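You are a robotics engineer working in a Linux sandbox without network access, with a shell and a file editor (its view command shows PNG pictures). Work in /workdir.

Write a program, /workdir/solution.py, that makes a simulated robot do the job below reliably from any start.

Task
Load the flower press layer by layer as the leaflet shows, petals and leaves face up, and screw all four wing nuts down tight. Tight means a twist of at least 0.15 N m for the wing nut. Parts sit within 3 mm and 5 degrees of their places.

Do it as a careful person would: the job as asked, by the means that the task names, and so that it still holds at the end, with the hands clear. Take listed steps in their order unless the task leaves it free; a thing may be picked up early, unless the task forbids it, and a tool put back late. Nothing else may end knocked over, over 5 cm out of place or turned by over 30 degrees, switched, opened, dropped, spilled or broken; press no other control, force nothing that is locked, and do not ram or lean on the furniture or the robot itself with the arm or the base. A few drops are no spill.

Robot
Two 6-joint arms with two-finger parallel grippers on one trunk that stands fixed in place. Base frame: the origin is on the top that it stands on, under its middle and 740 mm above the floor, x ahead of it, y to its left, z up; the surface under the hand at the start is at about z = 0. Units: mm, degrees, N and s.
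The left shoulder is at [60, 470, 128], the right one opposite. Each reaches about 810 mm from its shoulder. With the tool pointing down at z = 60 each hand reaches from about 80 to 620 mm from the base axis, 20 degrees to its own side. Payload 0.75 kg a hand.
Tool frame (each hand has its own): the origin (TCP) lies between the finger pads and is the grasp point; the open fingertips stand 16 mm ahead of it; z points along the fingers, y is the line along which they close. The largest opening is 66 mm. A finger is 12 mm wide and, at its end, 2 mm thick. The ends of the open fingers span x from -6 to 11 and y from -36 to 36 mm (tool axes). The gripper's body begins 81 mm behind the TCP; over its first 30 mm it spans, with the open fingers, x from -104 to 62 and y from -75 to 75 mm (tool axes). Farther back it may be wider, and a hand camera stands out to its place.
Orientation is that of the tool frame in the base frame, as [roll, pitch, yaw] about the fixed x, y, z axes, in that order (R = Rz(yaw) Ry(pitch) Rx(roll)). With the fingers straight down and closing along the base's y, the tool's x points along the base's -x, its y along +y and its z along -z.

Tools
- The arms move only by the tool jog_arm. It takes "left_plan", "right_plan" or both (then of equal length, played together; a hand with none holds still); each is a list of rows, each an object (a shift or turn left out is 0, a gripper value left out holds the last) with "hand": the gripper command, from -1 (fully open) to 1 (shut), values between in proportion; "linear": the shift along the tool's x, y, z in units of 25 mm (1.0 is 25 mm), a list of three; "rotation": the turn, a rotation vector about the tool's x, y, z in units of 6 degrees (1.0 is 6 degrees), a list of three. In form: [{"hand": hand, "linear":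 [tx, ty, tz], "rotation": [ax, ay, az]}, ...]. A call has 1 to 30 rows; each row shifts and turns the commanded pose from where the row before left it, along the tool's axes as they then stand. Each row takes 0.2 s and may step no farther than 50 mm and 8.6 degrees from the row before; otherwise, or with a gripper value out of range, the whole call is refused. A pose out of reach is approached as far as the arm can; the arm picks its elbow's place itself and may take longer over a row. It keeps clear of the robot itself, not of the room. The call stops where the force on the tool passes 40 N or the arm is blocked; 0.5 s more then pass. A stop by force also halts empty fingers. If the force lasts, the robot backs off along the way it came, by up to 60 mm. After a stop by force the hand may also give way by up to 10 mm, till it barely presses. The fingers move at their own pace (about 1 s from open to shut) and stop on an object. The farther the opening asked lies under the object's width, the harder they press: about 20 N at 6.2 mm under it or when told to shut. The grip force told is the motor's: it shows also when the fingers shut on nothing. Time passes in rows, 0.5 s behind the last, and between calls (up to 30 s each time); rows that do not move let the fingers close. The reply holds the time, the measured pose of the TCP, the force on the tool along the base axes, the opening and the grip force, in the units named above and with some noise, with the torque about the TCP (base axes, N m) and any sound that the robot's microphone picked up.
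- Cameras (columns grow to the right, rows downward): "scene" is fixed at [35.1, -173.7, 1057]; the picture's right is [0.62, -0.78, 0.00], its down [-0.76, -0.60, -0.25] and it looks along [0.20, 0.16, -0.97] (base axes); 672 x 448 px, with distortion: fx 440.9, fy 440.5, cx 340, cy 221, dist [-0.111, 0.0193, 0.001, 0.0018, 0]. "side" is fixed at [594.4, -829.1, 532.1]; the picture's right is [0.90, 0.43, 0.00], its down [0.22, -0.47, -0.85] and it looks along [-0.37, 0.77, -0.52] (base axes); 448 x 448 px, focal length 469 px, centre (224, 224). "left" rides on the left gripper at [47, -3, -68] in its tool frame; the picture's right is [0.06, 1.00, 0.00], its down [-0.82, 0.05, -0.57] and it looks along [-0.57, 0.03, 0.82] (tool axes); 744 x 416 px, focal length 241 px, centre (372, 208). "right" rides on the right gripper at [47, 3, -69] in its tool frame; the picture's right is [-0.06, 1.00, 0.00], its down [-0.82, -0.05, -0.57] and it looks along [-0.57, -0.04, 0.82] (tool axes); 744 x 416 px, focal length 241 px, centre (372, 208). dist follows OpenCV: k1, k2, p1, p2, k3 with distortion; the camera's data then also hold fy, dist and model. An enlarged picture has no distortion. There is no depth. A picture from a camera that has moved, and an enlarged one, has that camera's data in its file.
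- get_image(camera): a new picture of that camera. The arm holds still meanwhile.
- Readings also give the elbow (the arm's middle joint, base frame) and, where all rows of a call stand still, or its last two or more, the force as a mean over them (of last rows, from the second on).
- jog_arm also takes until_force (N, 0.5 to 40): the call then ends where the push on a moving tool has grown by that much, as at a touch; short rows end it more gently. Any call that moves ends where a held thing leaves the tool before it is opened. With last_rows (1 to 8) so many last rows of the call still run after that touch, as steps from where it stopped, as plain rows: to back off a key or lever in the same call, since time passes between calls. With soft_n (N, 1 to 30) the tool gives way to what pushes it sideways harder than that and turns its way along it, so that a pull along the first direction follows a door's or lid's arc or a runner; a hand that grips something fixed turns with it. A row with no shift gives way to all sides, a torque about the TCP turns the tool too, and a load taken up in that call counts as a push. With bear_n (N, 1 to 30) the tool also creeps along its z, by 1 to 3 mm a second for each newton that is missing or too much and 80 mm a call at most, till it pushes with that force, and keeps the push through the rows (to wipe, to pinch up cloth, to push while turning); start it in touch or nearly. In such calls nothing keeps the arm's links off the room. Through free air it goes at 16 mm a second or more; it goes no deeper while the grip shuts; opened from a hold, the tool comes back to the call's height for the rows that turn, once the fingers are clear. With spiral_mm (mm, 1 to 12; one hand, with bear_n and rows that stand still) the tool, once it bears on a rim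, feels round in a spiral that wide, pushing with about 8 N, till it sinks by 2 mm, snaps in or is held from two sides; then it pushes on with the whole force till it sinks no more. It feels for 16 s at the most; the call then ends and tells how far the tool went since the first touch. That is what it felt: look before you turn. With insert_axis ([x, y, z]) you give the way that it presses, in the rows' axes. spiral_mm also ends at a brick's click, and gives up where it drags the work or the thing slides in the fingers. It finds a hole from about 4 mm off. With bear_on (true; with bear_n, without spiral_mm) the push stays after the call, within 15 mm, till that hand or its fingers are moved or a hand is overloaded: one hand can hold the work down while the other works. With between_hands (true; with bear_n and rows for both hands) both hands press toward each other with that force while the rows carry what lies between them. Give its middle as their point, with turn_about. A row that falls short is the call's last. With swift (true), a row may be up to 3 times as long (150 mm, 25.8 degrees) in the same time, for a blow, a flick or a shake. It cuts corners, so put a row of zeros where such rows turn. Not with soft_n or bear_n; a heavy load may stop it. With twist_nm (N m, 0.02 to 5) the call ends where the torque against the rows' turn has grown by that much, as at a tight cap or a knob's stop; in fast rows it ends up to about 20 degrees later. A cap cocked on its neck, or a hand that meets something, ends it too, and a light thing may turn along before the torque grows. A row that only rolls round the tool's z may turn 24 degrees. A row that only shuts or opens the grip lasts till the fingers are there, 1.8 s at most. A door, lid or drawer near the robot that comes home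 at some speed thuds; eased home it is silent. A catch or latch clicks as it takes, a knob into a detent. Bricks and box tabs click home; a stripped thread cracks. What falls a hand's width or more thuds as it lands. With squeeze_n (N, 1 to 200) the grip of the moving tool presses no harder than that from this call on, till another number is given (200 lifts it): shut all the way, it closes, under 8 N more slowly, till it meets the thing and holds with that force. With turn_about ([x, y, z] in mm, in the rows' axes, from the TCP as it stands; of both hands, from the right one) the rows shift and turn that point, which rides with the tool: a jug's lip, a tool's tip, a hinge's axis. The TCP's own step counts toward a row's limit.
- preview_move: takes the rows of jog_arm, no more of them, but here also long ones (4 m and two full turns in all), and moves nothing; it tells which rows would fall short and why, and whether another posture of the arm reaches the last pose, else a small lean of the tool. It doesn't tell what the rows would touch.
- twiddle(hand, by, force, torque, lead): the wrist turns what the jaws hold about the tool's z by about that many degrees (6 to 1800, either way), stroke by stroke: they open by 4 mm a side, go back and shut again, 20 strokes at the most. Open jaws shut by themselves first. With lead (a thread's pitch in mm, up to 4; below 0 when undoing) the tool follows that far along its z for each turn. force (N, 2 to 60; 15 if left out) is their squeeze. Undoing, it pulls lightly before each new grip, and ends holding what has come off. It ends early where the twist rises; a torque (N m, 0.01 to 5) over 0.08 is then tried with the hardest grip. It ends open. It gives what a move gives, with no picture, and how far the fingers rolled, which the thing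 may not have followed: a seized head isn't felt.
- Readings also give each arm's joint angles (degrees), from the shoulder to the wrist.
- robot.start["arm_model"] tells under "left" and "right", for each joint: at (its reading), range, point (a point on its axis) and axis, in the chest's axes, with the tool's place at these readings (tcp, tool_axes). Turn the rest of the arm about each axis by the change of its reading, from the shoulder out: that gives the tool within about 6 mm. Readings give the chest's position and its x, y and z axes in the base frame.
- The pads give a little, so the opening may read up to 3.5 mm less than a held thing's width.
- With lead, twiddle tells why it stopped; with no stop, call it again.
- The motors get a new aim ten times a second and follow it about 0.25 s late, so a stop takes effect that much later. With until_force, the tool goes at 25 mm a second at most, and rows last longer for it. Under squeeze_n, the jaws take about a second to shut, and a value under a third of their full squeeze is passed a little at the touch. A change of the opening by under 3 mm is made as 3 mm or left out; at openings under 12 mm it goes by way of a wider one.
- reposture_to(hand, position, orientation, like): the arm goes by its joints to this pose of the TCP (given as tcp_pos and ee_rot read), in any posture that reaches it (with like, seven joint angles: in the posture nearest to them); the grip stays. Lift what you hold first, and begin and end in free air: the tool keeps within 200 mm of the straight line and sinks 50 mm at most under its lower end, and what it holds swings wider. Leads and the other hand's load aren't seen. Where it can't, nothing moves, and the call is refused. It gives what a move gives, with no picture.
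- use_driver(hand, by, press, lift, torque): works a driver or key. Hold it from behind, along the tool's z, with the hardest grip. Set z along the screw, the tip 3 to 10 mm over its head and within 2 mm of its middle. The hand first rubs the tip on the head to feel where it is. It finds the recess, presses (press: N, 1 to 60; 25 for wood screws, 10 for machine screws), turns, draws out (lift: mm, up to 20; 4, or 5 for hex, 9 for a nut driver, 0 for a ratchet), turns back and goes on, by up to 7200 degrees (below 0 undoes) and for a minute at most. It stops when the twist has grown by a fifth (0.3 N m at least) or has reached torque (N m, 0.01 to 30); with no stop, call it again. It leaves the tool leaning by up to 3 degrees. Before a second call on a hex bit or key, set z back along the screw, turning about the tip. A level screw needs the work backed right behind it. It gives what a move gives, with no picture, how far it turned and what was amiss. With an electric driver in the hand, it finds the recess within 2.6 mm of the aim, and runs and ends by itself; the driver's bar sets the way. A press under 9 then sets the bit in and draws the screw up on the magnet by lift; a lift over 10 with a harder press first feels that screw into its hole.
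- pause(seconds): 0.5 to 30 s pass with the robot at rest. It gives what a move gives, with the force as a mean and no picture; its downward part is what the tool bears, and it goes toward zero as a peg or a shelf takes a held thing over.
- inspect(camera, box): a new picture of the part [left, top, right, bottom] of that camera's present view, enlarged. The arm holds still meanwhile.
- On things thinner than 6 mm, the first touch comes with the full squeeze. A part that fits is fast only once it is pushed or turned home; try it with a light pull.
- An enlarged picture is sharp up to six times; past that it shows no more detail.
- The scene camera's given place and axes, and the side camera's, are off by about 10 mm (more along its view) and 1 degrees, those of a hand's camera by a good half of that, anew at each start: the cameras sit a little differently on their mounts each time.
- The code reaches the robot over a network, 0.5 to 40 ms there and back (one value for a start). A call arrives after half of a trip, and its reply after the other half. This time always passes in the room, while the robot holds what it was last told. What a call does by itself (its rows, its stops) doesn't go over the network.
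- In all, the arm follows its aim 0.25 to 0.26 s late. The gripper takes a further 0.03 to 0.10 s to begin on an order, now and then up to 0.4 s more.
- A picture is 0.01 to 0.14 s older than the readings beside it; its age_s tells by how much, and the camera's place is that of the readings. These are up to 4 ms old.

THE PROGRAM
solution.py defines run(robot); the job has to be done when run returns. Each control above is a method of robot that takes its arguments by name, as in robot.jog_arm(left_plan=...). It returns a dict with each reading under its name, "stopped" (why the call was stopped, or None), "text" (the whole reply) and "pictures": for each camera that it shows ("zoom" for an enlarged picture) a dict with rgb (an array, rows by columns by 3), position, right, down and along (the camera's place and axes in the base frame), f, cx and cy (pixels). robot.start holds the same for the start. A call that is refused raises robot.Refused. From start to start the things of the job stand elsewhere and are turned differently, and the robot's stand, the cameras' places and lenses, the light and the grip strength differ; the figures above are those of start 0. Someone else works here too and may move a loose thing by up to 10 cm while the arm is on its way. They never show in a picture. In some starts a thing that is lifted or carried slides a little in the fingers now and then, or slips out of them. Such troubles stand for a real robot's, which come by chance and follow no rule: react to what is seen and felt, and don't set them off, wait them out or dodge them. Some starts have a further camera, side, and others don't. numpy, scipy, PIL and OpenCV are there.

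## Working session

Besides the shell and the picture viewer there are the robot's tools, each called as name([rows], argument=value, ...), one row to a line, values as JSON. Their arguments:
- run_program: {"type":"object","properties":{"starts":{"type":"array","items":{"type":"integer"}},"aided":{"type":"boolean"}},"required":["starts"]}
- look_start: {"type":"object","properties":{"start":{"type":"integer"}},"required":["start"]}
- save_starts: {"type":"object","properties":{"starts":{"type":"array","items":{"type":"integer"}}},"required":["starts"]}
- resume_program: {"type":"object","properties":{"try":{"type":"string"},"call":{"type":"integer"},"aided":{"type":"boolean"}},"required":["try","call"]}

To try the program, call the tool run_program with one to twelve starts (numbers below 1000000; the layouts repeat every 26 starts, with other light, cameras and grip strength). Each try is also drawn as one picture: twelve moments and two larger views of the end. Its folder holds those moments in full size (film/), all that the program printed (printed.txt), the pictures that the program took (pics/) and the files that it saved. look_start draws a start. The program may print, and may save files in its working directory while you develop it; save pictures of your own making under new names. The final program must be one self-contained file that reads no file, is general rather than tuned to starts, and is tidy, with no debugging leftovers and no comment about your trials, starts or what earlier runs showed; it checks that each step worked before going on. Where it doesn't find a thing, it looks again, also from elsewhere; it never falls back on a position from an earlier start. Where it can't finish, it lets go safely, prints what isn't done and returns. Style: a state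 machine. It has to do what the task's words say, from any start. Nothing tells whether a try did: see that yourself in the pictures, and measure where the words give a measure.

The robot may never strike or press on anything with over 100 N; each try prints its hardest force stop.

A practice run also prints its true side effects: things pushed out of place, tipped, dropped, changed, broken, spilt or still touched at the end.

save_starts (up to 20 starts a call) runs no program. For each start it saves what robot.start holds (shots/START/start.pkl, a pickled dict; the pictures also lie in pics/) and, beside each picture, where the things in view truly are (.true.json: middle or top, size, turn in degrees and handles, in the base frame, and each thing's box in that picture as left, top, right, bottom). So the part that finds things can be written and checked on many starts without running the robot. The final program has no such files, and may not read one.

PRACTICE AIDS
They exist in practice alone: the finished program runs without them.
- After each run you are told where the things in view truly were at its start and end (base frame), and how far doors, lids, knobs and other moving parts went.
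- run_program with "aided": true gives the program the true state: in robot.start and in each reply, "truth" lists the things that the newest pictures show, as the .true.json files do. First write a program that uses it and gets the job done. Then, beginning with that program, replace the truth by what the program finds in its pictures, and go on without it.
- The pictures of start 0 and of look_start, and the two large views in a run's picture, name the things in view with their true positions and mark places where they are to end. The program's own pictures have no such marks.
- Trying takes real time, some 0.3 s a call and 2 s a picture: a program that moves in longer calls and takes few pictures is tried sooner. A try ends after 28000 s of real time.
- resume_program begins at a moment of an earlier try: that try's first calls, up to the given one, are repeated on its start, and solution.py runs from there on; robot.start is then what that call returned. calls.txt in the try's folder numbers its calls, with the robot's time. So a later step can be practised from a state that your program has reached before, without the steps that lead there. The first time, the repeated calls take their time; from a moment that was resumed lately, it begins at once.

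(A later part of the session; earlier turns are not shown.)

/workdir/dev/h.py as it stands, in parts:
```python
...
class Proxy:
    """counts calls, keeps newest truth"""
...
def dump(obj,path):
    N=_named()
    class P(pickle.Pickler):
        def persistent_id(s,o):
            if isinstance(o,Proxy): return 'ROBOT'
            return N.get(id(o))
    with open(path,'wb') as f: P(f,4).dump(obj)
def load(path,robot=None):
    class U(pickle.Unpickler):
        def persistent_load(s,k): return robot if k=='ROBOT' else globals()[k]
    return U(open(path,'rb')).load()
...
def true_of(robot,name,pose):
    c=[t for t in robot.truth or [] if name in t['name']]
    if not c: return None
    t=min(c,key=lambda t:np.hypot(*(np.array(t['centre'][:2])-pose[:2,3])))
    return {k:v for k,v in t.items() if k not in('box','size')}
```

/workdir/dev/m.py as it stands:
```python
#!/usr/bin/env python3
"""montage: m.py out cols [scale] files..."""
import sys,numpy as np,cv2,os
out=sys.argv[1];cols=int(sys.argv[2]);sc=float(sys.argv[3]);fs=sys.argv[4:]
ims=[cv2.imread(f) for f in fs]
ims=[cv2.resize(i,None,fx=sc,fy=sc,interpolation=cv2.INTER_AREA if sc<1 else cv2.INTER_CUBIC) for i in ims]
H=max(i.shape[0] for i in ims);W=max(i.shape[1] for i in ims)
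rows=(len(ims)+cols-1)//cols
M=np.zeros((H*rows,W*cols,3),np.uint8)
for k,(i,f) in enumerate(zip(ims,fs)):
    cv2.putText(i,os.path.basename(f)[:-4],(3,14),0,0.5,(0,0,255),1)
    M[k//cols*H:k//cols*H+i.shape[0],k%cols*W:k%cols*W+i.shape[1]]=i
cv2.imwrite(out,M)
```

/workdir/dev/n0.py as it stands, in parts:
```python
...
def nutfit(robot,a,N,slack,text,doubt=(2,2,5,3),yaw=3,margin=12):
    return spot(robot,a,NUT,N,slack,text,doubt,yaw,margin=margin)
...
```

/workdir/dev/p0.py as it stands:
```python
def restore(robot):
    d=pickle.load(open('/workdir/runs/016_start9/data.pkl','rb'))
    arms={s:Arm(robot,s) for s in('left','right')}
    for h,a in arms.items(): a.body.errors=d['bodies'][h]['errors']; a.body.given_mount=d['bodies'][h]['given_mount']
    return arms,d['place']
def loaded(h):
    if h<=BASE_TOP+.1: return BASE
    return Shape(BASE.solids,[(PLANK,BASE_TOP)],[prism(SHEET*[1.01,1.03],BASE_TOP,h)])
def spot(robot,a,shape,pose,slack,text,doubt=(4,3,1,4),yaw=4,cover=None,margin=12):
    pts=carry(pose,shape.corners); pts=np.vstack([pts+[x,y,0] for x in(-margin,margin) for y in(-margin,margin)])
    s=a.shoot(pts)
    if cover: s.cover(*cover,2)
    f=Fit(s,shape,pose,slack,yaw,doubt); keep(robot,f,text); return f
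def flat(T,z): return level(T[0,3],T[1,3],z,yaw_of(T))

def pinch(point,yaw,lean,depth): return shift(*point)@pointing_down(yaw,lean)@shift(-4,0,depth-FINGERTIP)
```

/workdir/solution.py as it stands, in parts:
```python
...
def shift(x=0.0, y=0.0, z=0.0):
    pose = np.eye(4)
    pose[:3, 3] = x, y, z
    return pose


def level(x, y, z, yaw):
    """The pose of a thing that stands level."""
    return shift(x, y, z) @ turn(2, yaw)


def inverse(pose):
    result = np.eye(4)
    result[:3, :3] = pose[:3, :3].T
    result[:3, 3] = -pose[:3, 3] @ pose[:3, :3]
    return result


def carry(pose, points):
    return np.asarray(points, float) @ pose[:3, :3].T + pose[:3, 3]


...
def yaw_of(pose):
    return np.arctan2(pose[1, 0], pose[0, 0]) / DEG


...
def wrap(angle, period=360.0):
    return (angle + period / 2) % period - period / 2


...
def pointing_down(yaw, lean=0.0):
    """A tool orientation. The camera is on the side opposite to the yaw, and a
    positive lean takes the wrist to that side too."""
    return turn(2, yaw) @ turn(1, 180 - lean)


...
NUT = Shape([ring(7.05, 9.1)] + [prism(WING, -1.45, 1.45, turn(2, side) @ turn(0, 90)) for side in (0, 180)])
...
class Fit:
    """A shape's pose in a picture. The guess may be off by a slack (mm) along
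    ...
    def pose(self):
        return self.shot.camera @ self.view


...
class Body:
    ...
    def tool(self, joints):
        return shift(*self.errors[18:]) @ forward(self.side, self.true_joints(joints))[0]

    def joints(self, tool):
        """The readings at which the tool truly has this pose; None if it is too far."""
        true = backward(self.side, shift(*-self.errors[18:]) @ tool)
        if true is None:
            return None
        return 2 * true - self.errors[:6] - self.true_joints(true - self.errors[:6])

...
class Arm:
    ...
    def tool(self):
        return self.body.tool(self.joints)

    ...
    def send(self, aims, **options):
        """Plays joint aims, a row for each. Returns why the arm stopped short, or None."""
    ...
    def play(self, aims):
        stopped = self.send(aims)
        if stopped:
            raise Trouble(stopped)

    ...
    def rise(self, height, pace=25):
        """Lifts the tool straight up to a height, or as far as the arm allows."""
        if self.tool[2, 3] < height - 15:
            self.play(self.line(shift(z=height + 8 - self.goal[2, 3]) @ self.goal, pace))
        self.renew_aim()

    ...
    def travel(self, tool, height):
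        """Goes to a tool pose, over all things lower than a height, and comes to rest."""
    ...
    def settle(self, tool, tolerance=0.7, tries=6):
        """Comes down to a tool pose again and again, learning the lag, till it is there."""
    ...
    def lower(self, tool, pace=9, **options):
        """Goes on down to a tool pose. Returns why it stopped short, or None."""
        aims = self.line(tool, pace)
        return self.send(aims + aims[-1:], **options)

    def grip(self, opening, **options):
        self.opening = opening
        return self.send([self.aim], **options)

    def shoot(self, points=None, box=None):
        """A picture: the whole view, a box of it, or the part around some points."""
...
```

```bash
cd /workdir; cat > dev/n4.py <<'EOF'
def run(robot):
    robot=Proxy(robot,617); st=load('/workdir/runs/028_start9/state_617.pkl',robot); arms,B,S=st['arms'],st['B'],st['S']; a=arms['right']
    N=level(306.6,16.9,66,-88)
    def rep(t): print(t,'tool',(a.tool[:3,3]-N[:3,3]),'j6 %.1f'%a.joints[5],'lag6 %.1f'%(a.joints-a.aim)[5],'F',a.force,'T',a.torque,'gap',a.gap,robot.t)
    def over(z,j6):
        return min((flat(N,z)@pointing_down(y)@shift(-1.5) for y in (0,180)),key=lambda T:abs(a.body.joints(T)[5]-j6))
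    a.grip(44); a.rise(120); a.travel(over(115,-70),110)
    f=nutfit(robot,a,N,5,'above',(2,1,.5,3),8); N=flat(f.pose,f.pose[2,3])
    a.settle(over(N[2,3]+40,-70),.8)
    f=nutfit(robot,a,N,3,'above',(2,1,.5,3)); N=flat(f.pose,f.pose[2,3])
    a.lower(over(N[2,3]+18,-70),6); rep('down')
    a.grip(0,squeeze_n=200); rep('shut'); H=inverse(a.tool)@N
    dump(dict(arms=arms,B=B,S=S,N=N),f'state_{robot.n}.pkl')
    for k in range(14):
        r=a.send([a.aim+[0,0,0,0,0,d] for d in(4,8,12)]); rep('turned')
        f=nutfit(robot,a,a.tool@H,3,'turned',(2,1,1,6),14); H=inverse(a.tool)@f.pose; t=true_of(robot,'nut',f.pose); print('    ',t['yaw'],t['foot_top_z'],true_of(robot,'base',B)['yaw'])
        if r: break
    a.grip(43); rep('open')
    dump(dict(arms=arms,B=B,S=S,N=N),f'state_{robot.n}.pkl'); print(robot.n)
EOF
cat src/[a-e]_*.py dev/h.py dev/p0.py dev/n0.py dev/n4.py > solution.py; python3 -c "import solution"
```

```text
(no output)
```

resume_program(try="028_start9", call=617, aided=true)

```text
start 9: the program ran to its end; ended at 1098 s after 40 calls; force stops 0; side effects: none; picture: runs/029_start9/film.png
truly, at the start (base frame, mm): press base middle [279.0, -42.0, 37.0], turned 86.0 degrees; press card middle [237.0, 100.0, 18.0], turned 7.0 degrees; blotter middle [398.0, 215.0, 17.0], turned 7.0 degrees; press card middle [224.0, 189.0, 18.0], turned 8.0 degrees; blotter middle [372.0, 393.0, 17.0], turned 10.0 degrees; press card middle [211.0, 278.0, 18.0], turned 10.0 degrees; blotter middle [411.0, 125.0, 17.0], turned 10.0 degrees; press card middle [198.0, 367.0, 18.0], turned 7.0 degrees; press pad middle [385.0, 304.0, 19.0], turned 8.0 degrees; top board middle [456.0, -251.0, 19.0], turned -74.0 degrees; collar middle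 [96.0, -283.0, 5.0], turned 150.0 degrees; collar middle [418.0, 23.0, 5.0], turned -57.0 degrees; collar middle [269.0, -362.0, 5.0], turned -107.0 degrees; collar middle [485.0, -392.0, 5.0], turned 99.0 degrees; wing nut middle [438.0, -73.0, 7.0], turned 159.0 degrees; wing nut middle [339.0, -213.0, 7.0], turned -79.0 degrees
truly, at the end (base frame, mm): press base middle [278.0, -47.0, 37.0], turned 86.0 degrees; press card middle [277.0, -47.0, 24.0], turned 85.0 degrees; blotter middle [277.0, -48.0, 26.0], turned -94.0 degrees; press card middle [278.0, -48.0, 28.0], turned 86.0 degrees; blotter middle [277.0, -47.0, 31.0], turned -94.0 degrees; press card middle [277.0, -47.0, 33.0], turned 86.0 degrees; top board middle [278.0, -47.0, 64.0], turned 85.0 degrees; collar middle [311.0, 13.0, 61.0], turned -163.0 degrees; collar middle [255.0, 16.0, 61.0], turned -40.0 degrees; collar middle [239.0, -102.0, 66.0], turned -104.0 degrees; collar middle [301.0, -111.0, 61.0], turned 145.0 degrees; wing nut middle [438.0, -73.0, 7.0], turned 159.0 degrees; wing nut middle [339.0, -213.0, 7.0], turned -79.0 degrees; wing nut middle [311.0, 13.0, 76.0], turned -41.0 degrees; wing nut middle [49.0, -300.0, 7.0], turned -100.0 degrees; slat board middle [305.0, 246.0, 8.0], turned -82.0 degrees
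95 n=125 (306.9 16.9 65.8 y-87.2 t0.7)
     92.0 [66.0, 85.0] 86.0
turned tool [ 0.37  0.85 14.22] j6 3.4 lag6 -0.2 F [-1.8 -4.3  0.4] T [ 0.13 -0.11  0.02] gap 16.7 1083.9
  [634] turned s=0.97 n=101 (306.9 16.9 65.7 y-87.5 t1.1)
     92.0 [66.0, 85.0] 86.0
turned tool [ 0.87  0.56 13.63] j6 15.4 lag6 -0.3 F [3.9 7.6 6.3] T [-0.28  0.19  0.  ] gap 16.7 1085.2
  [636] turned s=0.86 n=103 (306.9 16.8 65.3 y-97.5 t1.3)
     82.0 [66.0, 85.0] 86.0
turned tool [ 1.08  0.37 13.55] j6 27.1 lag6 -0.5 F [-1.5 -4.3  1.8] T [ 0.22 -0.03  0.07] gap 16.7 1086.3
  [638] turned s=0.93 n=104 (306.9 16.7 65.4 y-109.0 t1.2)
     70.0 [66.0, 85.0] 86.0
turned tool [ 1.17  0.06 13.61] j6 39.1 lag6 -0.5 F [-1.  -3.7  1.1] T [ 0.09 -0.07  0.07] gap 16.7 1087.6
  [640] turned s=0.93 n=107 (306.9 16.6 65.6 y-120.6 t1.2)
     59.0 [66.0, 85.0] 86.0
turned tool [ 1.58 -0.12 13.93] j6 51.2 lag6 -0.4 F [ -7.2 -15.7   0.5] T [ 0.22 -0.12  0.06] gap 16.7 1088.8
  [642] turned s=0.92 n=117 (307.1 16.5 65.6 y-132.4 t1.2)
     47.0 [66.0, 85.0] 86.0
turned tool [ 1.98 -0.22 13.71] j6 63.0 lag6 -0.6 F [-0.1 -1.6  2.4] T [ 0.09 -0.05  0.07] gap 16.7 1089.9
  [644] turned s=0.94 n=114 (307.0 16.3 65.9 y-144.1 t1.5)
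     35.0 [66.0, 85.0] 86.0
turned tool [ 2.28 -0.32 13.52] j6 75.4 lag6 -0.2 F [-1.5 -3.9  0.9] T [ 0.06 -0.04  0.03] gap 16.7 1091.2
  [646] turned s=0.95 n=108 (307.0 16.5 65.7 y-156.8 t1.7)
     22.0 [66.0, 85.0] 86.0
turned tool [ 2.19 -0.11 13.55] j6 87.0 lag6 -0.6 F [-1.6 -4.   1.1] T [ 0.29 -0.13  0.07] gap 16.7 1092.3
  [648] turned s=0.89 n=119 (306.9 16.5 65.8 y-170.2 t1.4)
     8.0 [66.0, 85.0] 86.0
turned tool [ 1.88 -0.22 13.22] j6 99.3 lag6 -0.3 F [-2.7 -6.2  1.5] T [ 0.26 -0.13  0.03] gap 16.7 1093.6
  [650] turned s=0.93 n=118 (306.9 16.4 65.5 y175.4 t1.5)
     -5.0 [66.0, 85.0] 86.0
turned tool [ 1.07 -0.72 13.62] j6 111.1 lag6 -0.6 F [ -6.3 -10.6  -0.4] T [ 0.25 -0.15  0.06] gap 16.7 1094.8
  [652] turned s=0.94 n=120 (306.4 16.1 65.6 y163.2 t1.5)
     -17.0 [66.0, 85.0] 86.0
turned tool [ 0.87 -0.72 13.33] j6 123.0 lag6 -0.7 F [1.1 4.2 5.7] T [-0.04  0.1   0.04] gap 16.7 1096.0
  [654] turned s=0.94 n=124 (306.4 16.2 65.4 y151.1 t1.4)
     -29.0 [66.0, 85.0] 86.0
turned tool [ 0.66 -0.92 13.23] j6 134.9 lag6 -0.7 F [0.7 2.8 5.7] T [0.07 0.01 0.1 ] gap 16.7 1097.1
  [656] turned s=0.96 n=132 (306.3 16.3 65.6 y139.8 t1.7)
     -41.0 [66.0, 85.0] 86.0
open tool [ 0.66 -0.82 13.34] j6 135.3 lag6 -0.3 F [ -6.3 -12.3  -2. ] T [ 0.24 -0.13  0.01] gap 42.8 1098.3
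657
```

```bash
cd /workdir; head -24 runs/029_start9/printed.txt | cut -c1-160; python3 dev/m.py v/a.jpg 4 0.45 $(ls runs/029_start9/ov/*)
```

```text
  [623] above s=0.80 n=180 (306.6 16.4 66.3 y-87.8 t0.2)
  [626] above s=0.88 n=169 (306.7 16.6 66.1 y-87.2 t0.3)
down tool [-0.03  1.28 17.67] j6 -32.3 lag6 0.1 F [0.  0.9 3.1] T [-0.16  0.17  0.  ] gap 43.1 1079.3
shut tool [-0.03  0.96 14.25] j6 -32.2 lag6 0.1 F [ -4.6 -10.   -0.3] T [ 0.26 -0.09 -0.02] gap 16.7 1080.4
turned tool [-0.04  0.95 14.24] j6 -20.6 lag6 -0.2 F [-0.8 -0.7  2.4] T [-0.17  0.09  0.04] gap 16.7 1081.6
  [630] turned s=0.85 n=147 (306.8 16.7 66.3 y-86.8 t0.6)
     92.0 [66.0, 85.0] 86.0
turned tool [-0.03  1.15 14.24] j6 -8.7 lag6 -0.3 F [-3.7 -6.3  0.4] T [ 0.04 -0.1   0.03] gap 16.7 1082.7
  [632] turned s=0.95 n=125 (306.9 16.9 65.8 y-87.2 t0.7)
     92.0 [66.0, 85.0] 86.0
turned tool [ 0.37  0.85 14.22] j6 3.4 lag6 -0.2 F [-1.8 -4.3  0.4] T [ 0.13 -0.11  0.02] gap 16.7 1083.9
  [634] turned s=0.97 n=101 (306.9 16.9 65.7 y-87.5 t1.1)
     92.0 [66.0, 85.0] 86.0
turned tool [ 0.87  0.56 13.63] j6 15.4 lag6 -0.3 F [3.9 7.6 6.3] T [-0.28  0.19  0.  ] gap 16.7 1085.2
  [636] turned s=0.86 n=103 (306.9 16.8 65.3 y-97.5 t1.3)
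     82.0 [66.0, 85.0] 86.0
turned tool [ 1.08  0.37 13.55] j6 27.1 lag6 -0.5 F [-1.5 -4.3  1.8] T [ 0.22 -0.03  0.07] gap 16.7 1086.3
  [638] turned s=0.93 n=104 (306.9 16.7 65.4 y-109.0 t1.2)
     70.0 [66.0, 85.0] 86.0
turned tool [ 1.17  0.06 13.61] j6 39.1 lag6 -0.5 F [-1.  -3.7  1.1] T [ 0.09 -0.07  0.07] gap 16.7 1087.6
  [640] turned s=0.93 n=107 (306.9 16.6 65.6 y-120.6 t1.2)
     59.0 [66.0, 85.0] 86.0
turned tool [ 1.58 -0.12 13.93] j6 51.2 lag6 -0.4 F [ -7.2 -15.7   0.5] T [ 0.22 -0.12  0.06] gap 16.7 1088.8
  [642] turned s=0.92 n=117 (307.1 16.5 65.6 y-132.4 t1.2)
```

View /workdir/v/a.jpg

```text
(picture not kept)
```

```bash
cd /workdir; cat > dev/n5.py <<'EOF'
def run(robot):
    robot=Proxy(robot,657); st=load('/workdir/runs/029_start9/state_657.pkl',robot); arms,B,S,N=st['arms'],st['B'],st['S'],st['N']; a=arms['right']
    def rep(t): print(t,'j6 %.1f'%a.joints[5],'lag6 %.1f'%(a.joints-a.aim)[5],'Tz',a.torque[2],'gap',a.gap,'z %.1f'%a.tool[2,3],end=' ')
    N=level(306.3,16.3,65.6,139.8); q=a.aim+[0,-.3,0,0,0,-180]
    for s in range(4):
        a.play([q,q]); a.grip(0,squeeze_n=200); rep('shut'); print()
        for k in range(6):
            r=a.send([a.aim+[0,0,0,0,0,d] for d in range(5,31,5)],twist_nm=.3); rep('turned')
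            a.shoot(box=[272,104,472,216]); t=true_of(robot,'nut',N); print('    ',t['yaw'],t['foot_top_z'],true_of(robot,'base',B)['yaw'],true_of(robot,'base',B)['centre'])
            if r: print(r); break
        a.grip(43)
        if r: break
    dump(dict(arms=arms,B=B,S=S,N=N),f'state_{robot.n}.pkl'); print(robot.n)
EOF
cat src/[a-e]_*.py dev/h.py dev/p0.py dev/n0.py dev/n5.py > solution.py; python3 -c "import solution"
```

```text
(no output)
```

resume_program(try="029_start9", call=657, aided=true)

```text
start 9: the program ran to its end; ended at 1139 s after 37 calls; force stops 0; side effects: none; picture: runs/030_start9/film.png
truly, at the start (base frame, mm): press base middle [279.0, -42.0, 37.0], turned 86.0 degrees; press card middle [237.0, 100.0, 18.0], turned 7.0 degrees; blotter middle [398.0, 215.0, 17.0], turned 7.0 degrees; press card middle [224.0, 189.0, 18.0], turned 8.0 degrees; blotter middle [372.0, 393.0, 17.0], turned 10.0 degrees; press card middle [211.0, 278.0, 18.0], turned 10.0 degrees; blotter middle [411.0, 125.0, 17.0], turned 10.0 degrees; press card middle [198.0, 367.0, 18.0], turned 7.0 degrees; press pad middle [385.0, 304.0, 19.0], turned 8.0 degrees; top board middle [456.0, -251.0, 19.0], turned -74.0 degrees; collar middle [96.0, -283.0, 5.0], turned 150.0 degrees; collar middle [418.0, 23.0, 5.0], turned -57.0 degrees; collar middle [269.0, -362.0, 5.0], turned -107.0 degrees; collar middle [485.0, -392.0, 5.0], turned 99.0 degrees; wing nut middle [438.0, -73.0, 7.0], turned 159.0 degrees; wing nut middle [339.0, -213.0, 7.0], turned -79.0 degrees
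truly, at the end (base frame, mm): press base middle [271.0, -43.0, 37.0], turned 75.0 degrees; press card middle [270.0, -43.0, 24.0], turned 75.0 degrees; press card middle [270.0, -44.0, 28.0], turned 76.0 degrees; top board middle [272.0, -43.0, 65.0], turned 75.0 degrees; collar middle [315.0, 9.0, 60.0], turned 151.0 degrees; collar middle [260.0, 24.0, 61.0], turned -50.0 degrees; collar middle [239.0, 70.0, 11.0], turned -159.0 degrees; collar middle [283.0, -111.0, 63.0], turned 135.0 degrees; wing nut middle [438.0, -73.0, 7.0], turned 159.0 degrees; wing nut middle [339.0, -213.0, 7.0], turned -79.0 degrees; wing nut middle [314.0, 9.0, 75.0], turned -87.0 degrees; wing nut middle [49.0, -300.0, 7.0], turned -100.0 degrees; slat board middle [305.0, 246.0, 8.0], turned -82.0 degrees; leaflet middle [646.0, -72.0, 133.0], turned -87.0 degrees
shut j6 -44.2 lag6 0.2 Tz 0.01 gap 16.7 z 79.4 
turned j6 -14.9 lag6 -0.5 Tz 0.01 gap 16.7 z 79.1      -68.0 [66.0, 85.0] 86.0 [278.0, -47.0, 37.0]
turned j6 15.3 lag6 -0.4 Tz 0.0 gap 16.7 z 79.0      -99.0 [66.0, 85.0] 86.0 [278.0, -47.0, 37.0]
turned j6 45.3 lag6 -0.3 Tz 0.06 gap 16.7 z 79.1      -130.0 [66.0, 85.0] 86.0 [278.0, -47.0, 37.0]
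turned j6 75.2 lag6 -0.4 Tz 0.05 gap 16.7 z 79.1      -160.0 [66.0, 85.0] 86.0 [278.0, -47.0, 37.0]
turned j6 105.3 lag6 -0.3 Tz 0.04 gap 16.7 z 79.0      168.0 [66.0, 85.0] 86.0 [278.0, -47.0, 37.0]
turned j6 135.4 lag6 -0.2 Tz 0.07 gap 16.7 z 78.9      140.0 [66.0, 85.0] 86.0 [278.0, -47.0, 37.0]
shut j6 -44.2 lag6 0.2 Tz 0.04 gap 16.7 z 78.2 
turned j6 -15.0 lag6 -0.6 Tz 0.08 gap 16.7 z 78.2      112.0 [66.0, 85.0] 86.0 [278.0, -47.0, 37.0]
turned j6 15.1 lag6 -0.5 Tz 0.06 gap 16.7 z 78.1      82.0 [65.0, 84.0] 86.0 [278.0, -47.0, 37.0]
turned j6 45.1 lag6 -0.6 Tz 0.08 gap 16.7 z 78.0      53.0 [65.0, 84.0] 86.0 [278.0, -47.0, 37.0]
turned j6 75.2 lag6 -0.5 Tz 0.06 gap 16.7 z 77.8      22.0 [65.0, 84.0] 86.0 [278.0, -47.0, 37.0]
turned j6 104.9 lag6 -0.8 Tz 0.1 gap 16.7 z 77.8      -9.0 [65.0, 84.0] 86.0 [278.0, -47.0, 37.0]
turned j6 134.7 lag6 -0.9 Tz 0.12 gap 16.7 z 77.7      -40.0 [65.0, 84.0] 86.0 [278.0, -47.0, 37.0]
shut j6 -44.4 lag6 -0.1 Tz -0.07 gap 16.7 z 76.6 
turned j6 -15.4 lag6 -1.0 Tz 0.14 gap 16.7 z 76.6      -68.0 [65.0, 84.0] 85.0 [279.0, -47.0, 37.0]
   [692] jog_arm stopped: stopped in row 5 (right hand): the torque grew by the amount asked; the commanded pose is now the measured one
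turned j6 4.1 lag6 0.0 Tz -0.05 gap 16.7 z 76.4      -87.0 [65.0, 84.0] 75.0 [271.0, -43.0, 37.0]
stopped in row 5 (right hand): the torque grew by the amount asked; the commanded pose is now the measured one
694
```

```bash
cd /workdir; cat > dev/n6.py <<'EOF'
def run(robot):
    robot=Proxy(robot,694); st=load('/workdir/runs/030_start9/state_694.pkl',robot); arms,B,S,N=st['arms'],st['B'],st['S'],st['N']; a=arms['right']
    def rep(t):
        s=a.shoot(box=[222,74,522,242]); n=true_of(robot,'nut',N); b=true_of(robot,'base',B)
        print(t,'j6 %.1f'%a.joints[5],'lag6 %.1f'%(a.joints-a.aim)[5],'Tz',a.torque[2],'Fz',a.force[2],'gap',a.gap,'z %.1f'%a.tool[2,3],'nut',n['yaw'],'rel',wrap(n['yaw']-b['yaw']),b['centre'])
    N=level(310,13,65,-87)
    def over(z,j6):
        return min((flat(N,z)@pointing_down(y)@shift(-1.5) for y in (0,180)),key=lambda T:abs(a.body.joints(T)[5]-j6))
    a.grip(44); a.rise(120); a.travel(over(115,-70),110)
    f=nutfit(robot,a,N,5,'above',(2,1,.5,3),8); N=flat(f.pose,f.pose[2,3])
    a.settle(over(N[2,3]+40,-70),.8)
    f=nutfit(robot,a,N,3,'above',(2,1,.5,3)); N=flat(f.pose,f.pose[2,3])
    a.lower(over(N[2,3]+19,-70),6); rep('down')
    a.grip(0,squeeze_n=200); rep('shut')
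    a.send([a.aim+[0,0,0,0,0,d] for d in(10,20,30)]); rep('free')
    for k in range(7):
        a.send([a.aim+[0,0,0,0,0,d] for d in(1,2,3)]); rep('free')
    for k in range(12):
        r=a.send([a.aim+[0,0,0,0,0,d] for d in(0,0,1,2,3,4)],bear_n=12); rep('bear')
        if r: break
    a.grip(43); rep('open')
    dump(dict(arms=arms,B=B,S=S,N=N),f'state_{robot.n}.pkl'); print(robot.n)
EOF
cat src/[a-e]_*.py dev/h.py dev/p0.py dev/n0.py dev/n6.py > solution.py; python3 -c "import solution"
```

```text
(no output)
```

resume_program(try="030_start9", call=694, aided=true)

```text
start 9: the program ran to its end; ended at 1186 s after 55 calls; force stops 0; side effects: press top is still touched; press slats is still touched; picture: runs/031_start9/film.png
truly, at the start (base frame, mm): press base middle [279.0, -42.0, 37.0], turned 86.0 degrees; press card middle [237.0, 100.0, 18.0], turned 7.0 degrees; blotter middle [398.0, 215.0, 17.0], turned 7.0 degrees; press card middle [224.0, 189.0, 18.0], turned 8.0 degrees; blotter middle [372.0, 393.0, 17.0], turned 10.0 degrees; press card middle [211.0, 278.0, 18.0], turned 10.0 degrees; blotter middle [411.0, 125.0, 17.0], turned 10.0 degrees; press card middle [198.0, 367.0, 18.0], turned 7.0 degrees; press pad middle [385.0, 304.0, 19.0], turned 8.0 degrees; top board middle [456.0, -251.0, 19.0], turned -74.0 degrees; collar middle [96.0, -283.0, 5.0], turned 150.0 degrees; collar middle [418.0, 23.0, 5.0], turned -57.0 degrees; collar middle [269.0, -362.0, 5.0], turned -107.0 degrees; collar middle [485.0, -392.0, 5.0], turned 99.0 degrees; wing nut middle [438.0, -73.0, 7.0], turned 159.0 degrees; wing nut middle [339.0, -213.0, 7.0], turned -79.0 degrees
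truly, at the end (base frame, mm): press base middle [245.0, 13.0, 37.0], turned 22.0 degrees; press card middle [245.0, 14.0, 23.0], turned 22.0 degrees; press card middle [244.0, 13.0, 28.0], turned 22.0 degrees; top board middle [246.0, 13.0, 63.0], turned 22.0 degrees; collar middle [313.0, 10.0, 60.0], turned 98.0 degrees; collar middle [293.0, 61.0, 60.0], turned -101.0 degrees; collar middle [254.0, 76.0, 11.0], turned -156.0 degrees; collar middle [199.0, -36.0, 61.0], turned 82.0 degrees; wing nut middle [438.0, -73.0, 7.0], turned 159.0 degrees; wing nut middle [339.0, -213.0, 7.0], turned -79.0 degrees; wing nut middle [313.0, 10.0, 74.0], turned -140.0 degrees; wing nut middle [49.0, -300.0, 7.0], turned -100.0 degrees; slat board middle [311.0, 255.0, 8.0], turned -79.0 degrees; leaflet middle [646.0, -72.0, 133.0], turned -87.0 degrees
  [700] above s=0.45 n=170 (309.0 13.6 64.7 y-81.2 t0.1)
  [703] above s=0.48 n=175 (309.1 13.6 64.8 y-81.0 t0.1)
down j6 -38.7 lag6 0.3 Tz -0.04 Fz 3.7 gap 42.8 z 83.4 nut -75.0 rel -150.0 [271.0, -43.0, 37.0]
shut j6 -39.2 lag6 -0.2 Tz -0.03 Fz 1.2 gap 12.7 z 80.9 nut -75.0 rel -150.0 [272.0, -43.0, 37.0]
free j6 -10.3 lag6 -1.3 Tz 0.13 Fz 3.3 gap 12.7 z 80.9 nut -87.0 rel -162.0 [272.0, -43.0, 37.0]
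free j6 -7.3 lag6 -1.3 Tz 0.17 Fz 1.9 gap 12.7 z 80.9 nut -87.0 rel -162.0 [272.0, -43.0, 37.0]
free j6 -4.5 lag6 -1.5 Tz 0.16 Fz 4.7 gap 12.9 z 80.9 nut -87.0 rel -162.0 [272.0, -43.0, 37.0]
free j6 -2.0 lag6 -2.0 Tz 0.31 Fz 7.1 gap 12.9 z 80.9 nut -87.0 rel -162.0 [272.0, -43.0, 37.0]
free j6 -0.0 lag6 -3.0 Tz 0.39 Fz 5.1 gap 13.1 z 81.2 nut -87.0 rel -162.0 [272.0, -43.0, 37.0]
free j6 2.4 lag6 -3.6 Tz 0.53 Fz 5.0 gap 13.5 z 81.2 nut -87.0 rel -162.0 [271.0, -43.0, 37.0]
free j6 5.7 lag6 -3.3 Tz 0.61 Fz 3.7 gap 13.3 z 81.2 nut -91.0 rel -162.0 [268.0, -42.0, 37.0]
free j6 9.2 lag6 -2.8 Tz 0.39 Fz 8.7 gap 13.1 z 81.3 nut -95.0 rel -162.0 [264.0, -40.0, 37.0]
bear j6 13.1 lag6 -2.9 Tz 0.45 Fz 13.4 gap 12.9 z 81.1 nut -99.0 rel -162.0 [261.0, -35.0, 37.0]
bear j6 17.0 lag6 -3.0 Tz 0.48 Fz 9.8 gap 12.9 z 81.1 nut -103.0 rel -162.0 [258.0, -31.0, 37.0]
bear j6 20.7 lag6 -3.3 Tz 0.48 Fz 13.2 gap 12.9 z 80.8 nut -107.0 rel -162.0 [256.0, -27.0, 37.0]
bear j6 24.8 lag6 -3.3 Tz 0.57 Fz 14.6 gap 12.9 z 80.7 nut -111.0 rel -162.0 [253.0, -22.0, 37.0]
bear j6 28.6 lag6 -3.4 Tz 0.54 Fz 15.9 gap 12.9 z 80.6 nut -114.0 rel -162.0 [251.0, -18.0, 37.0]
bear j6 32.8 lag6 -3.2 Tz 0.52 Fz 15.4 gap 13.1 z 80.9 nut -118.0 rel -162.0 [250.0, -13.0, 37.0]
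bear j6 35.0 lag6 -5.0 Tz 0.87 Fz 10.5 gap 13.1 z 81.0 nut -121.0 rel -163.0 [249.0, -11.0, 37.0]
bear j6 39.4 lag6 -4.6 Tz 0.71 Fz 13.8 gap 13.1 z 80.9 nut -125.0 rel -162.0 [248.0, -6.0, 37.0]
bear j6 43.5 lag6 -4.6 Tz 0.71 Fz 18.5 gap 13.1 z 80.9 nut -129.0 rel -162.0 [247.0, -1.0, 37.0]
bear j6 47.5 lag6 -4.5 Tz 0.72 Fz 19.0 gap 13.1 z 80.9 nut -133.0 rel -162.0 [246.0, 4.0, 37.0]
bear j6 51.7 lag6 -4.3 Tz 0.74 Fz 17.9 gap 13.1 z 80.9 nut -137.0 rel -162.0 [246.0, 9.0, 37.0]
bear j6 54.9 lag6 -5.1 Tz 0.8 Fz 14.4 gap 13.1 z 81.0 nut -140.0 rel -162.0 [245.0, 12.0, 37.0]
open j6 59.9 lag6 -0.1 Tz 0.02 Fz 4.3 gap 43.1 z 71.4 nut -140.0 rel -162.0 [245.0, 13.0, 37.0]
749
```

```bash
cd /workdir; grep bear runs/031_start9/log.txt | cut -c1-330
```

```text
724 jog_arm 1165.3 right 6 {'bear_n': 12} [317.1, 10.2, 79.6] [63.3, 43.6, 0.0, 51.2, -4.1, 86.5, 13.1] [-2.4, -6.7, 13.4] [-0.23, 0.02, 0.45] 12.9 32.9
726 jog_arm 1167.0 right 6 {'bear_n': 12} [317.2, 10.5, 79.6] [63.3, 43.3, 0.0, 51.8, -4.1, 85.9, 17.0] [-6.6, -15.2, 9.8] [0.23, -0.08, 0.48] 12.9 33.1
728 jog_arm 1168.8 right 6 {'bear_n': 12} [317.2, 10.8, 79.2] [63.3, 43.3, 0.0, 51.8, -4.1, 85.8, 20.6] [-3.6, -9.0, 13.2] [-0.25, 0.1, 0.48] 12.9 32.9
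730 jog_arm 1170.5 right 6 {'bear_n': 12} [317.3, 11.0, 79.1] [63.4, 43.3, 0.0, 51.8, -4.1, 85.6, 24.7] [-0.8, -5.1, 14.6] [-0.22, 0.07, 0.57] 12.9 33.1
732 jog_arm 1172.2 right 6 {'bear_n': 12} [317.4, 11.3, 79.1] [63.4, 43.3, 0.0, 51.8, -4.2, 85.5, 28.5] [0.2, -2.3, 15.9] [-0.3, 0.1, 0.54] 12.9 33.0
734 jog_arm 1174.0 right 6 {'bear_n': 12} [317.5, 11.7, 79.4] [63.4, 43.3, 0.0, 51.8, -4.3, 85.4, 32.7] [0.2, -3.7, 15.4] [-0.37, 0.15, 0.52] 13.1 33.0
736 jog_arm 1175.8 right 6 {'bear_n': 12} [317.5, 11.7, 79.5] [63.4, 43.3, 0.0, 51.9, -4.3, 85.4, 35.0] [-3.4, -11.8, 10.5] [0.09, -0.31, 0.87] 13.1 33.2
738 jog_arm 1177.5 right 6 {'bear_n': 12} [317.7, 11.4, 79.4] [63.4, 43.1, 0.0, 52.1, -4.3, 85.2, 39.3] [-2.1, -6.7, 13.8] [0.0, 0.0, 0.71] 13.1 32.7
740 jog_arm 1179.2 right 6 {'bear_n': 12} [317.7, 11.3, 79.4] [63.4, 43.1, 0.0, 52.2, -4.3, 85.2, 43.4] [2.7, 2.6, 18.5] [-0.51, 0.22, 0.71] 13.1 33.1
742 jog_arm 1181.0 right 6 {'bear_n': 12} [317.6, 11.2, 79.4] [63.4, 43.1, 0.0, 52.2, -4.3, 85.2, 47.4] [2.7, 2.4, 19.0] [-0.53, 0.21, 0.72] 13.1 33.6
744 jog_arm 1182.8 right 6 {'bear_n': 12} [317.3, 11.1, 79.4] [63.4, 43.1, 0.0, 52.1, -4.3, 85.3, 51.6] [1.0, -2.6, 17.9] [-0.35, 0.15, 0.74] 13.1 33.5
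746 jog_arm 1184.5 right 6 {'bear_n': 12} [317.3, 11.2, 79.5] [63.5, 43.1, 0.0, 52.1, -4.4, 85.3, 54.9] [-4.1, -8.8, 14.4] [-0.15, -0.03, 0.8] 13.1 33.2
```

```bash
cd /workdir; cat > dev/n7.py <<'EOF'
def run(robot):
    robot=Proxy(robot,749); st=load('/workdir/runs/031_start9/state_749.pkl',robot); arms,B,S,N=st['arms'],st['B'],st['S'],st['N']; a=arms['right']
    def rep(t):
        s=a.shoot(box=[222,74,522,242]); n=true_of(robot,'nut',N); b=true_of(robot,'base',B)
        print(t,robot.t,'z %.1f'%a.tool[2,3],'nut',n['yaw'],'rel',wrap(n['yaw']-b['yaw']),b['centre'],n['foot_top_z'],true_of(robot,'top',N))
    rep('start')
    for k in range(4): robot.pause(seconds=3); rep('pause')
    a.aim=a.joints; a.rise(120); rep('up')
    for k in range(3): robot.pause(seconds=20); rep('pause')
EOF
cat src/[a-e]_*.py dev/h.py dev/p0.py dev/n0.py dev/n7.py > solution.py; python3 -c "import solution"
```

```text
(no output)
```

resume_program(try="031_start9", call=749, aided=true)

```text
start 9: the program ran to its end; ended at 1263 s after 17 calls; force stops 0; side effects: none; picture: runs/032_start9/film.png
truly, at the start (base frame, mm): press base middle [279.0, -42.0, 37.0], turned 86.0 degrees; press card middle [237.0, 100.0, 18.0], turned 7.0 degrees; blotter middle [398.0, 215.0, 17.0], turned 7.0 degrees; press card middle [224.0, 189.0, 18.0], turned 8.0 degrees; blotter middle [372.0, 393.0, 17.0], turned 10.0 degrees; press card middle [211.0, 278.0, 18.0], turned 10.0 degrees; blotter middle [411.0, 125.0, 17.0], turned 10.0 degrees; press card middle [198.0, 367.0, 18.0], turned 7.0 degrees; press pad middle [385.0, 304.0, 19.0], turned 8.0 degrees; top board middle [456.0, -251.0, 19.0], turned -74.0 degrees; collar middle [96.0, -283.0, 5.0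], turned 150.0 degrees; collar middle [418.0, 23.0, 5.0], turned -57.0 degrees; collar middle [269.0, -362.0, 5.0], turned -107.0 degrees; collar middle [485.0, -392.0, 5.0], turned 99.0 degrees; wing nut middle [438.0, -73.0, 7.0], turned 159.0 degrees; wing nut middle [339.0, -213.0, 7.0], turned -79.0 degrees
truly, at the end (base frame, mm): press base middle [245.0, 13.0, 37.0], turned 22.0 degrees; press card middle [245.0, 14.0, 24.0], turned 22.0 degrees; press card middle [244.0, 12.0, 28.0], turned 23.0 degrees; blotter middle [245.0, 13.0, 31.0], turned -157.0 degrees; top board middle [247.0, 13.0, 66.0], turned 22.0 degrees; collar middle [314.0, 10.0, 60.0], turned 98.0 degrees; collar middle [293.0, 62.0, 62.0], turned -99.0 degrees; collar middle [254.0, 76.0, 11.0], turned -156.0 degrees; collar middle [198.0, -37.0, 65.0], turned 80.0 degrees; wing nut middle [438.0, -73.0, 7.0], turned 159.0 degrees; wing nut middle [339.0, -213.0, 7.0], turned -79.0 degrees; wing nut middle [313.0, 10.0, 75.0], turned -131.0 degrees; wing nut middle [49.0, -300.0, 7.0], turned -100.0 degrees; slat board middle [311.0, 255.0, 8.0], turned -79.0 degrees; leaflet middle [646.0, -72.0, 133.0], turned -87.0 degrees
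start 1185.7 z 71.4 nut -140.0 rel -162.0 [245.0, 13.0, 37.0] [65.0, 84.0] {'name': 'top board', 'centre': [246.0, 13.0, 63.0], 'yaw': 22.0, 'tilt': 1, 'foot_top_z': [43.0, 83.0]}
pause 1189.2 z 71.4 nut -140.0 rel -162.0 [245.0, 13.0, 37.0] [65.0, 84.0] {'name': 'top board', 'centre': [246.0, 13.0, 63.0], 'yaw': 22.0, 'tilt': 1, 'foot_top_z': [42.0, 83.0]}
pause 1192.8 z 71.4 nut -140.0 rel -162.0 [245.0, 13.0, 37.0] [65.0, 84.0] {'name': 'top board', 'centre': [246.0, 13.0, 63.0], 'yaw': 22.0, 'tilt': 1, 'foot_top_z': [42.0, 83.0]}
pause 1196.3 z 71.4 nut -140.0 rel -162.0 [245.0, 13.0, 37.0] [65.0, 84.0] {'name': 'top board', 'centre': [246.0, 13.0, 63.0], 'yaw': 22.0, 'tilt': 1, 'foot_top_z': [42.0, 83.0]}
pause 1199.8 z 71.4 nut -140.0 rel -162.0 [245.0, 13.0, 37.0] [65.0, 84.0] {'name': 'top board', 'centre': [246.0, 13.0, 63.0], 'yaw': 22.0, 'tilt': 1, 'foot_top_z': [42.0, 83.0]}
up 1201.4 z 112.7 nut -139.0 rel -161.0 [245.0, 13.0, 37.0] [65.0, 84.0] {'name': 'top board', 'centre': [247.0, 13.0, 66.0], 'yaw': 22.0, 'tilt': 2, 'foot_top_z': [43.0, 88.0]}
pause 1221.9 z 112.7 nut -131.0 rel -153.0 [245.0, 13.0, 37.0] [65.0, 84.0] {'name': 'top board', 'centre': [247.0, 13.0, 66.0], 'yaw': 22.0, 'tilt': 2, 'foot_top_z': [43.0, 88.0]}
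pause 1242.5 z 112.7 nut -131.0 rel -153.0 [245.0, 13.0, 37.0] [65.0, 84.0] {'name': 'top board', 'centre': [247.0, 13.0, 66.0], 'yaw': 22.0, 'tilt': 2, 'foot_top_z': [43.0, 88.0]}
pause 1263.0 z 112.7 nut -131.0 rel -153.0 [245.0, 13.0, 37.0] [65.0, 84.0] {'name': 'top board', 'centre': [247.0, 13.0, 66.0], 'yaw': 22.0, 'tilt': 2, 'foot_top_z': [43.0, 88.0]}
```

```bash
cd /workdir; cat > dev/n8.py <<'EOF'
def run(robot):
    robot=Proxy(robot,749); st=load('/workdir/runs/031_start9/state_749.pkl',robot); arms,B,S,N=st['arms'],st['B'],st['S'],st['N']; a=arms['right']
    def rep(t):
        nonlocal N
        f=Fit(a.shoot(carry(N,NUT.corners*1.5)),NUT,N,2,8,(2,1,.5,5)); n=true_of(robot,'nut',N); b=true_of(robot,'base',B)
        if f.score>.6: N=flat(f.pose,f.pose[2,3])
        print(t,robot.t,'j6 %.1f'%a.joints[5],'lag %.1f'%(a.joints-a.aim)[5],'Tz',a.torque[2],'rel',wrap(n['yaw']-b['yaw']),'see %.1f z%.2f s%.1f'%(yaw_of(N),N[2,3],f.score),b['yaw'])
    N=level(309,14,65,-140)
    a.aim=a.joints; a.aim_known=False; a.rise(110); rep('up')
    for k in range(8): robot.pause(seconds=1); rep('p')
    def over(z,j6):
        return min((flat(N,z)@pointing_down(y)@shift(-1.5) for y in (0,180)),key=lambda T:abs(a.body.joints(T)[5]-j6))
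    a.travel(over(115,0),110); rep('over')
    a.settle(over(N[2,3]+40,0),.8); rep('over')
    a.lower(over(N[2,3]+20,0),6); a.grip(0,squeeze_n=200); rep('shut %.1f'%a.gap)
    for k in range(8):
        a.send([a.aim-[0,0,0,0,0,d] for d in(3,6,9)]); rep('back')
    for k in range(30):
        a.send([a.aim+[0,0,0,0,0,d] for d in np.array((3,6,9))*(1 if (a.aim-a.joints)[5]<.9 else .4)]); rep('fwd')
        if (a.aim-a.joints)[5]>2.2: break
    a.grip(43); rep('open')
    for k in range(6): robot.pause(seconds=2); rep('p')
    a.rise(110); rep('up')
    for k in range(6): robot.pause(seconds=2); rep('p')
    dump(dict(arms=arms,B=B,S=S,N=N),f'state_{robot.n}.pkl'); print(robot.n)
EOF
cat src/[a-e]_*.py dev/h.py dev/p0.py dev/n0.py dev/n8.py > solution.py; python3 -c "import solution"
```

```text
(no output)
```

resume_program(try="031_start9", call=749, aided=true)

```text
start 9: the program ran to its end; ended at 1280 s after 114 calls; force stops 0; side effects: none; picture: runs/033_start9/film.png
truly, at the start (base frame, mm): press base middle [279.0, -42.0, 37.0], turned 86.0 degrees; press card middle [237.0, 100.0, 18.0], turned 7.0 degrees; blotter middle [398.0, 215.0, 17.0], turned 7.0 degrees; press card middle [224.0, 189.0, 18.0], turned 8.0 degrees; blotter middle [372.0, 393.0, 17.0], turned 10.0 degrees; press card middle [211.0, 278.0, 18.0], turned 10.0 degrees; blotter middle [411.0, 125.0, 17.0], turned 10.0 degrees; press card middle [198.0, 367.0, 18.0], turned 7.0 degrees; press pad middle [385.0, 304.0, 19.0], turned 8.0 degrees; top board middle [456.0, -251.0, 19.0], turned -74.0 degrees; collar middle [96.0, -283.0, 5.0], turned 150.0 degrees; collar middle [418.0, 23.0, 5.0], turned -57.0 degrees; collar middle [269.0, -362.0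, 5.0], turned -107.0 degrees; collar middle [485.0, -392.0, 5.0], turned 99.0 degrees; wing nut middle [438.0, -73.0, 7.0], turned 159.0 degrees; wing nut middle [339.0, -213.0, 7.0], turned -79.0 degrees
truly, at the end (base frame, mm): press base middle [246.0, 13.0, 37.0], turned 22.0 degrees; press card middle [245.0, 14.0, 24.0], turned 22.0 degrees; press card middle [245.0, 13.0, 28.0], turned 22.0 degrees; blotter middle [245.0, 14.0, 31.0], turned -158.0 degrees; blotter middle [244.0, 11.0, 36.0], turned -159.0 degrees; top board middle [247.0, 13.0, 65.0], turned 22.0 degrees; collar middle [314.0, 10.0, 60.0], turned 98.0 degrees; collar middle [293.0, 62.0, 61.0], turned -101.0 degrees; collar middle [254.0, 76.0, 11.0], turned -156.0 degrees; collar middle [198.0, -36.0, 64.0], turned 80.0 degrees; wing nut middle [438.0, -73.0, 7.0], turned 159.0 degrees; wing nut middle [339.0, -213.0, 7.0], turned -79.0 degrees; wing nut middle [314.0, 10.0, 75.0], turned -137.0 degrees; wing nut middle [49.0, -300.0, 7.0], turned -100.0 degrees; slat board middle [311.0, 255.0, 8.0], turned -79.0 degrees; leaflet middle [646.0, -72.0, 133.0], turned -87.0 degrees
49.9 lag -0.4 Tz 0.01 rel -114.0 see -91.9 z64.38 s0.8 22.0
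fwd 1226.2 j6 -40.9 lag -0.4 Tz 0.01 rel -123.0 see -100.9 z64.58 s0.9 22.0
fwd 1227.3 j6 -32.0 lag -0.5 Tz 0.02 rel -132.0 see -100.9 z64.58 s0.4 22.0
fwd 1228.5 j6 -23.1 lag -0.7 Tz 0.08 rel -141.0 see -100.9 z64.58 s0.6 22.0
fwd 1229.7 j6 -13.8 lag -0.4 Tz 0.05 rel -150.0 see -100.9 z64.58 s0.4 22.0
fwd 1230.8 j6 -4.8 lag -0.4 Tz 0.01 rel -159.0 see -100.9 z64.58 s0.4 22.0
fwd 1232.0 j6 3.2 lag -1.3 Tz 0.11 rel -162.0 see -100.9 z64.58 s0.3 22.0
fwd 1233.2 j6 6.7 lag -1.5 Tz 0.17 rel -162.0 see -100.9 z64.58 s0.2 22.0
fwd 1234.3 j6 10.2 lag -1.6 Tz 0.21 rel -162.0 see -100.9 z64.58 s0.3 22.0
fwd 1235.5 j6 14.1 lag -1.2 Tz 0.19 rel -162.0 see -100.9 z64.58 s0.4 22.0
fwd 1236.7 j6 17.8 lag -1.1 Tz 0.17 rel -162.0 see -100.9 z64.58 s0.4 22.0
fwd 1237.8 j6 21.7 lag -0.9 Tz 0.09 rel -162.0 see -100.9 z64.58 s0.3 22.0
fwd 1239.0 j6 30.5 lag -1.0 Tz 0.15 rel -162.0 see -100.9 z64.58 s0.5 22.0
fwd 1240.2 j6 34.2 lag -0.9 Tz 0.11 rel -162.0 see -100.9 z64.58 s0.6 22.0
fwd 1241.3 j6 37.4 lag -1.3 Tz 0.19 rel -162.0 see -100.9 z64.58 s0.6 22.0
fwd 1242.5 j6 41.0 lag -1.3 Tz 0.19 rel -162.0 see -100.9 z64.58 s0.5 22.0
fwd 1243.6 j6 44.6 lag -1.3 Tz 0.22 rel -162.0 see -100.7 z64.76 s0.6 22.0
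fwd 1244.8 j6 48.5 lag -1.0 Tz 0.13 rel -162.0 see -95.1 z64.99 s0.7 22.0
fwd 1245.9 j6 51.6 lag -1.6 Tz 0.2 rel -162.0 see -95.1 z64.99 s0.5 22.0
fwd 1247.1 j6 54.0 lag -2.7 Tz 0.42 rel -162.0 see -106.3 z65.40 s0.7 22.0
open 1248.2 j6 56.5 lag -0.2 Tz 0.0 rel -161.0 see -106.3 z65.40 s0.4 22.0
p 1250.8 j6 56.5 lag -0.2 Tz 0.0 rel -160.0 see -106.3 z65.40 s0.4 22.0
p 1253.4 j6 56.5 lag -0.2 Tz 0.0 rel -160.0 see -106.3 z65.40 s0.4 22.0
p 1255.9 j6 56.5 lag -0.2 Tz 0.0 rel -160.0 see -106.3 z65.40 s0.4 22.0
p 1258.5 j6 56.5 lag -0.2 Tz 0.0 rel -160.0 see -106.3 z65.40 s0.4 22.0
p 1261.1 j6 56.5 lag -0.2 Tz 0.0 rel -160.0 see -106.3 z65.40 s0.5 22.0
p 1263.6 j6 56.5 lag -0.2 Tz 0.0 rel -160.0 see -106.3 z65.40 s0.4 22.0
up 1265.0 j6 56.8 lag 0.1 Tz 0.05 rel -160.0 see -106.3 z65.40 s0.4 22.0
p 1267.6 j6 56.8 lag 0.1 Tz 0.05 rel -159.0 see -106.3 z65.40 s0.4 22.0
p 1270.1 j6 56.8 lag 0.1 Tz 0.05 rel -159.0 see -106.3 z65.40 s0.4 22.0
p 1272.7 j6 56.8 lag 0.1 Tz 0.05 rel -159.0 see -106.3 z65.40 s0.3 22.0
p 1275.3 j6 56.8 lag 0.1 Tz 0.05 rel -159.0 see -106.3 z65.40 s0.3 22.0
p 1277.8 j6 56.8 lag 0.1 Tz 0.05 rel -159.0 see -106.3 z65.40 s0.3 22.0
p 1280.4 j6 56.8 lag 0.1 Tz 0.05 rel -159.0 see -106.3 z65.40 s0.4 22.0
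863
```

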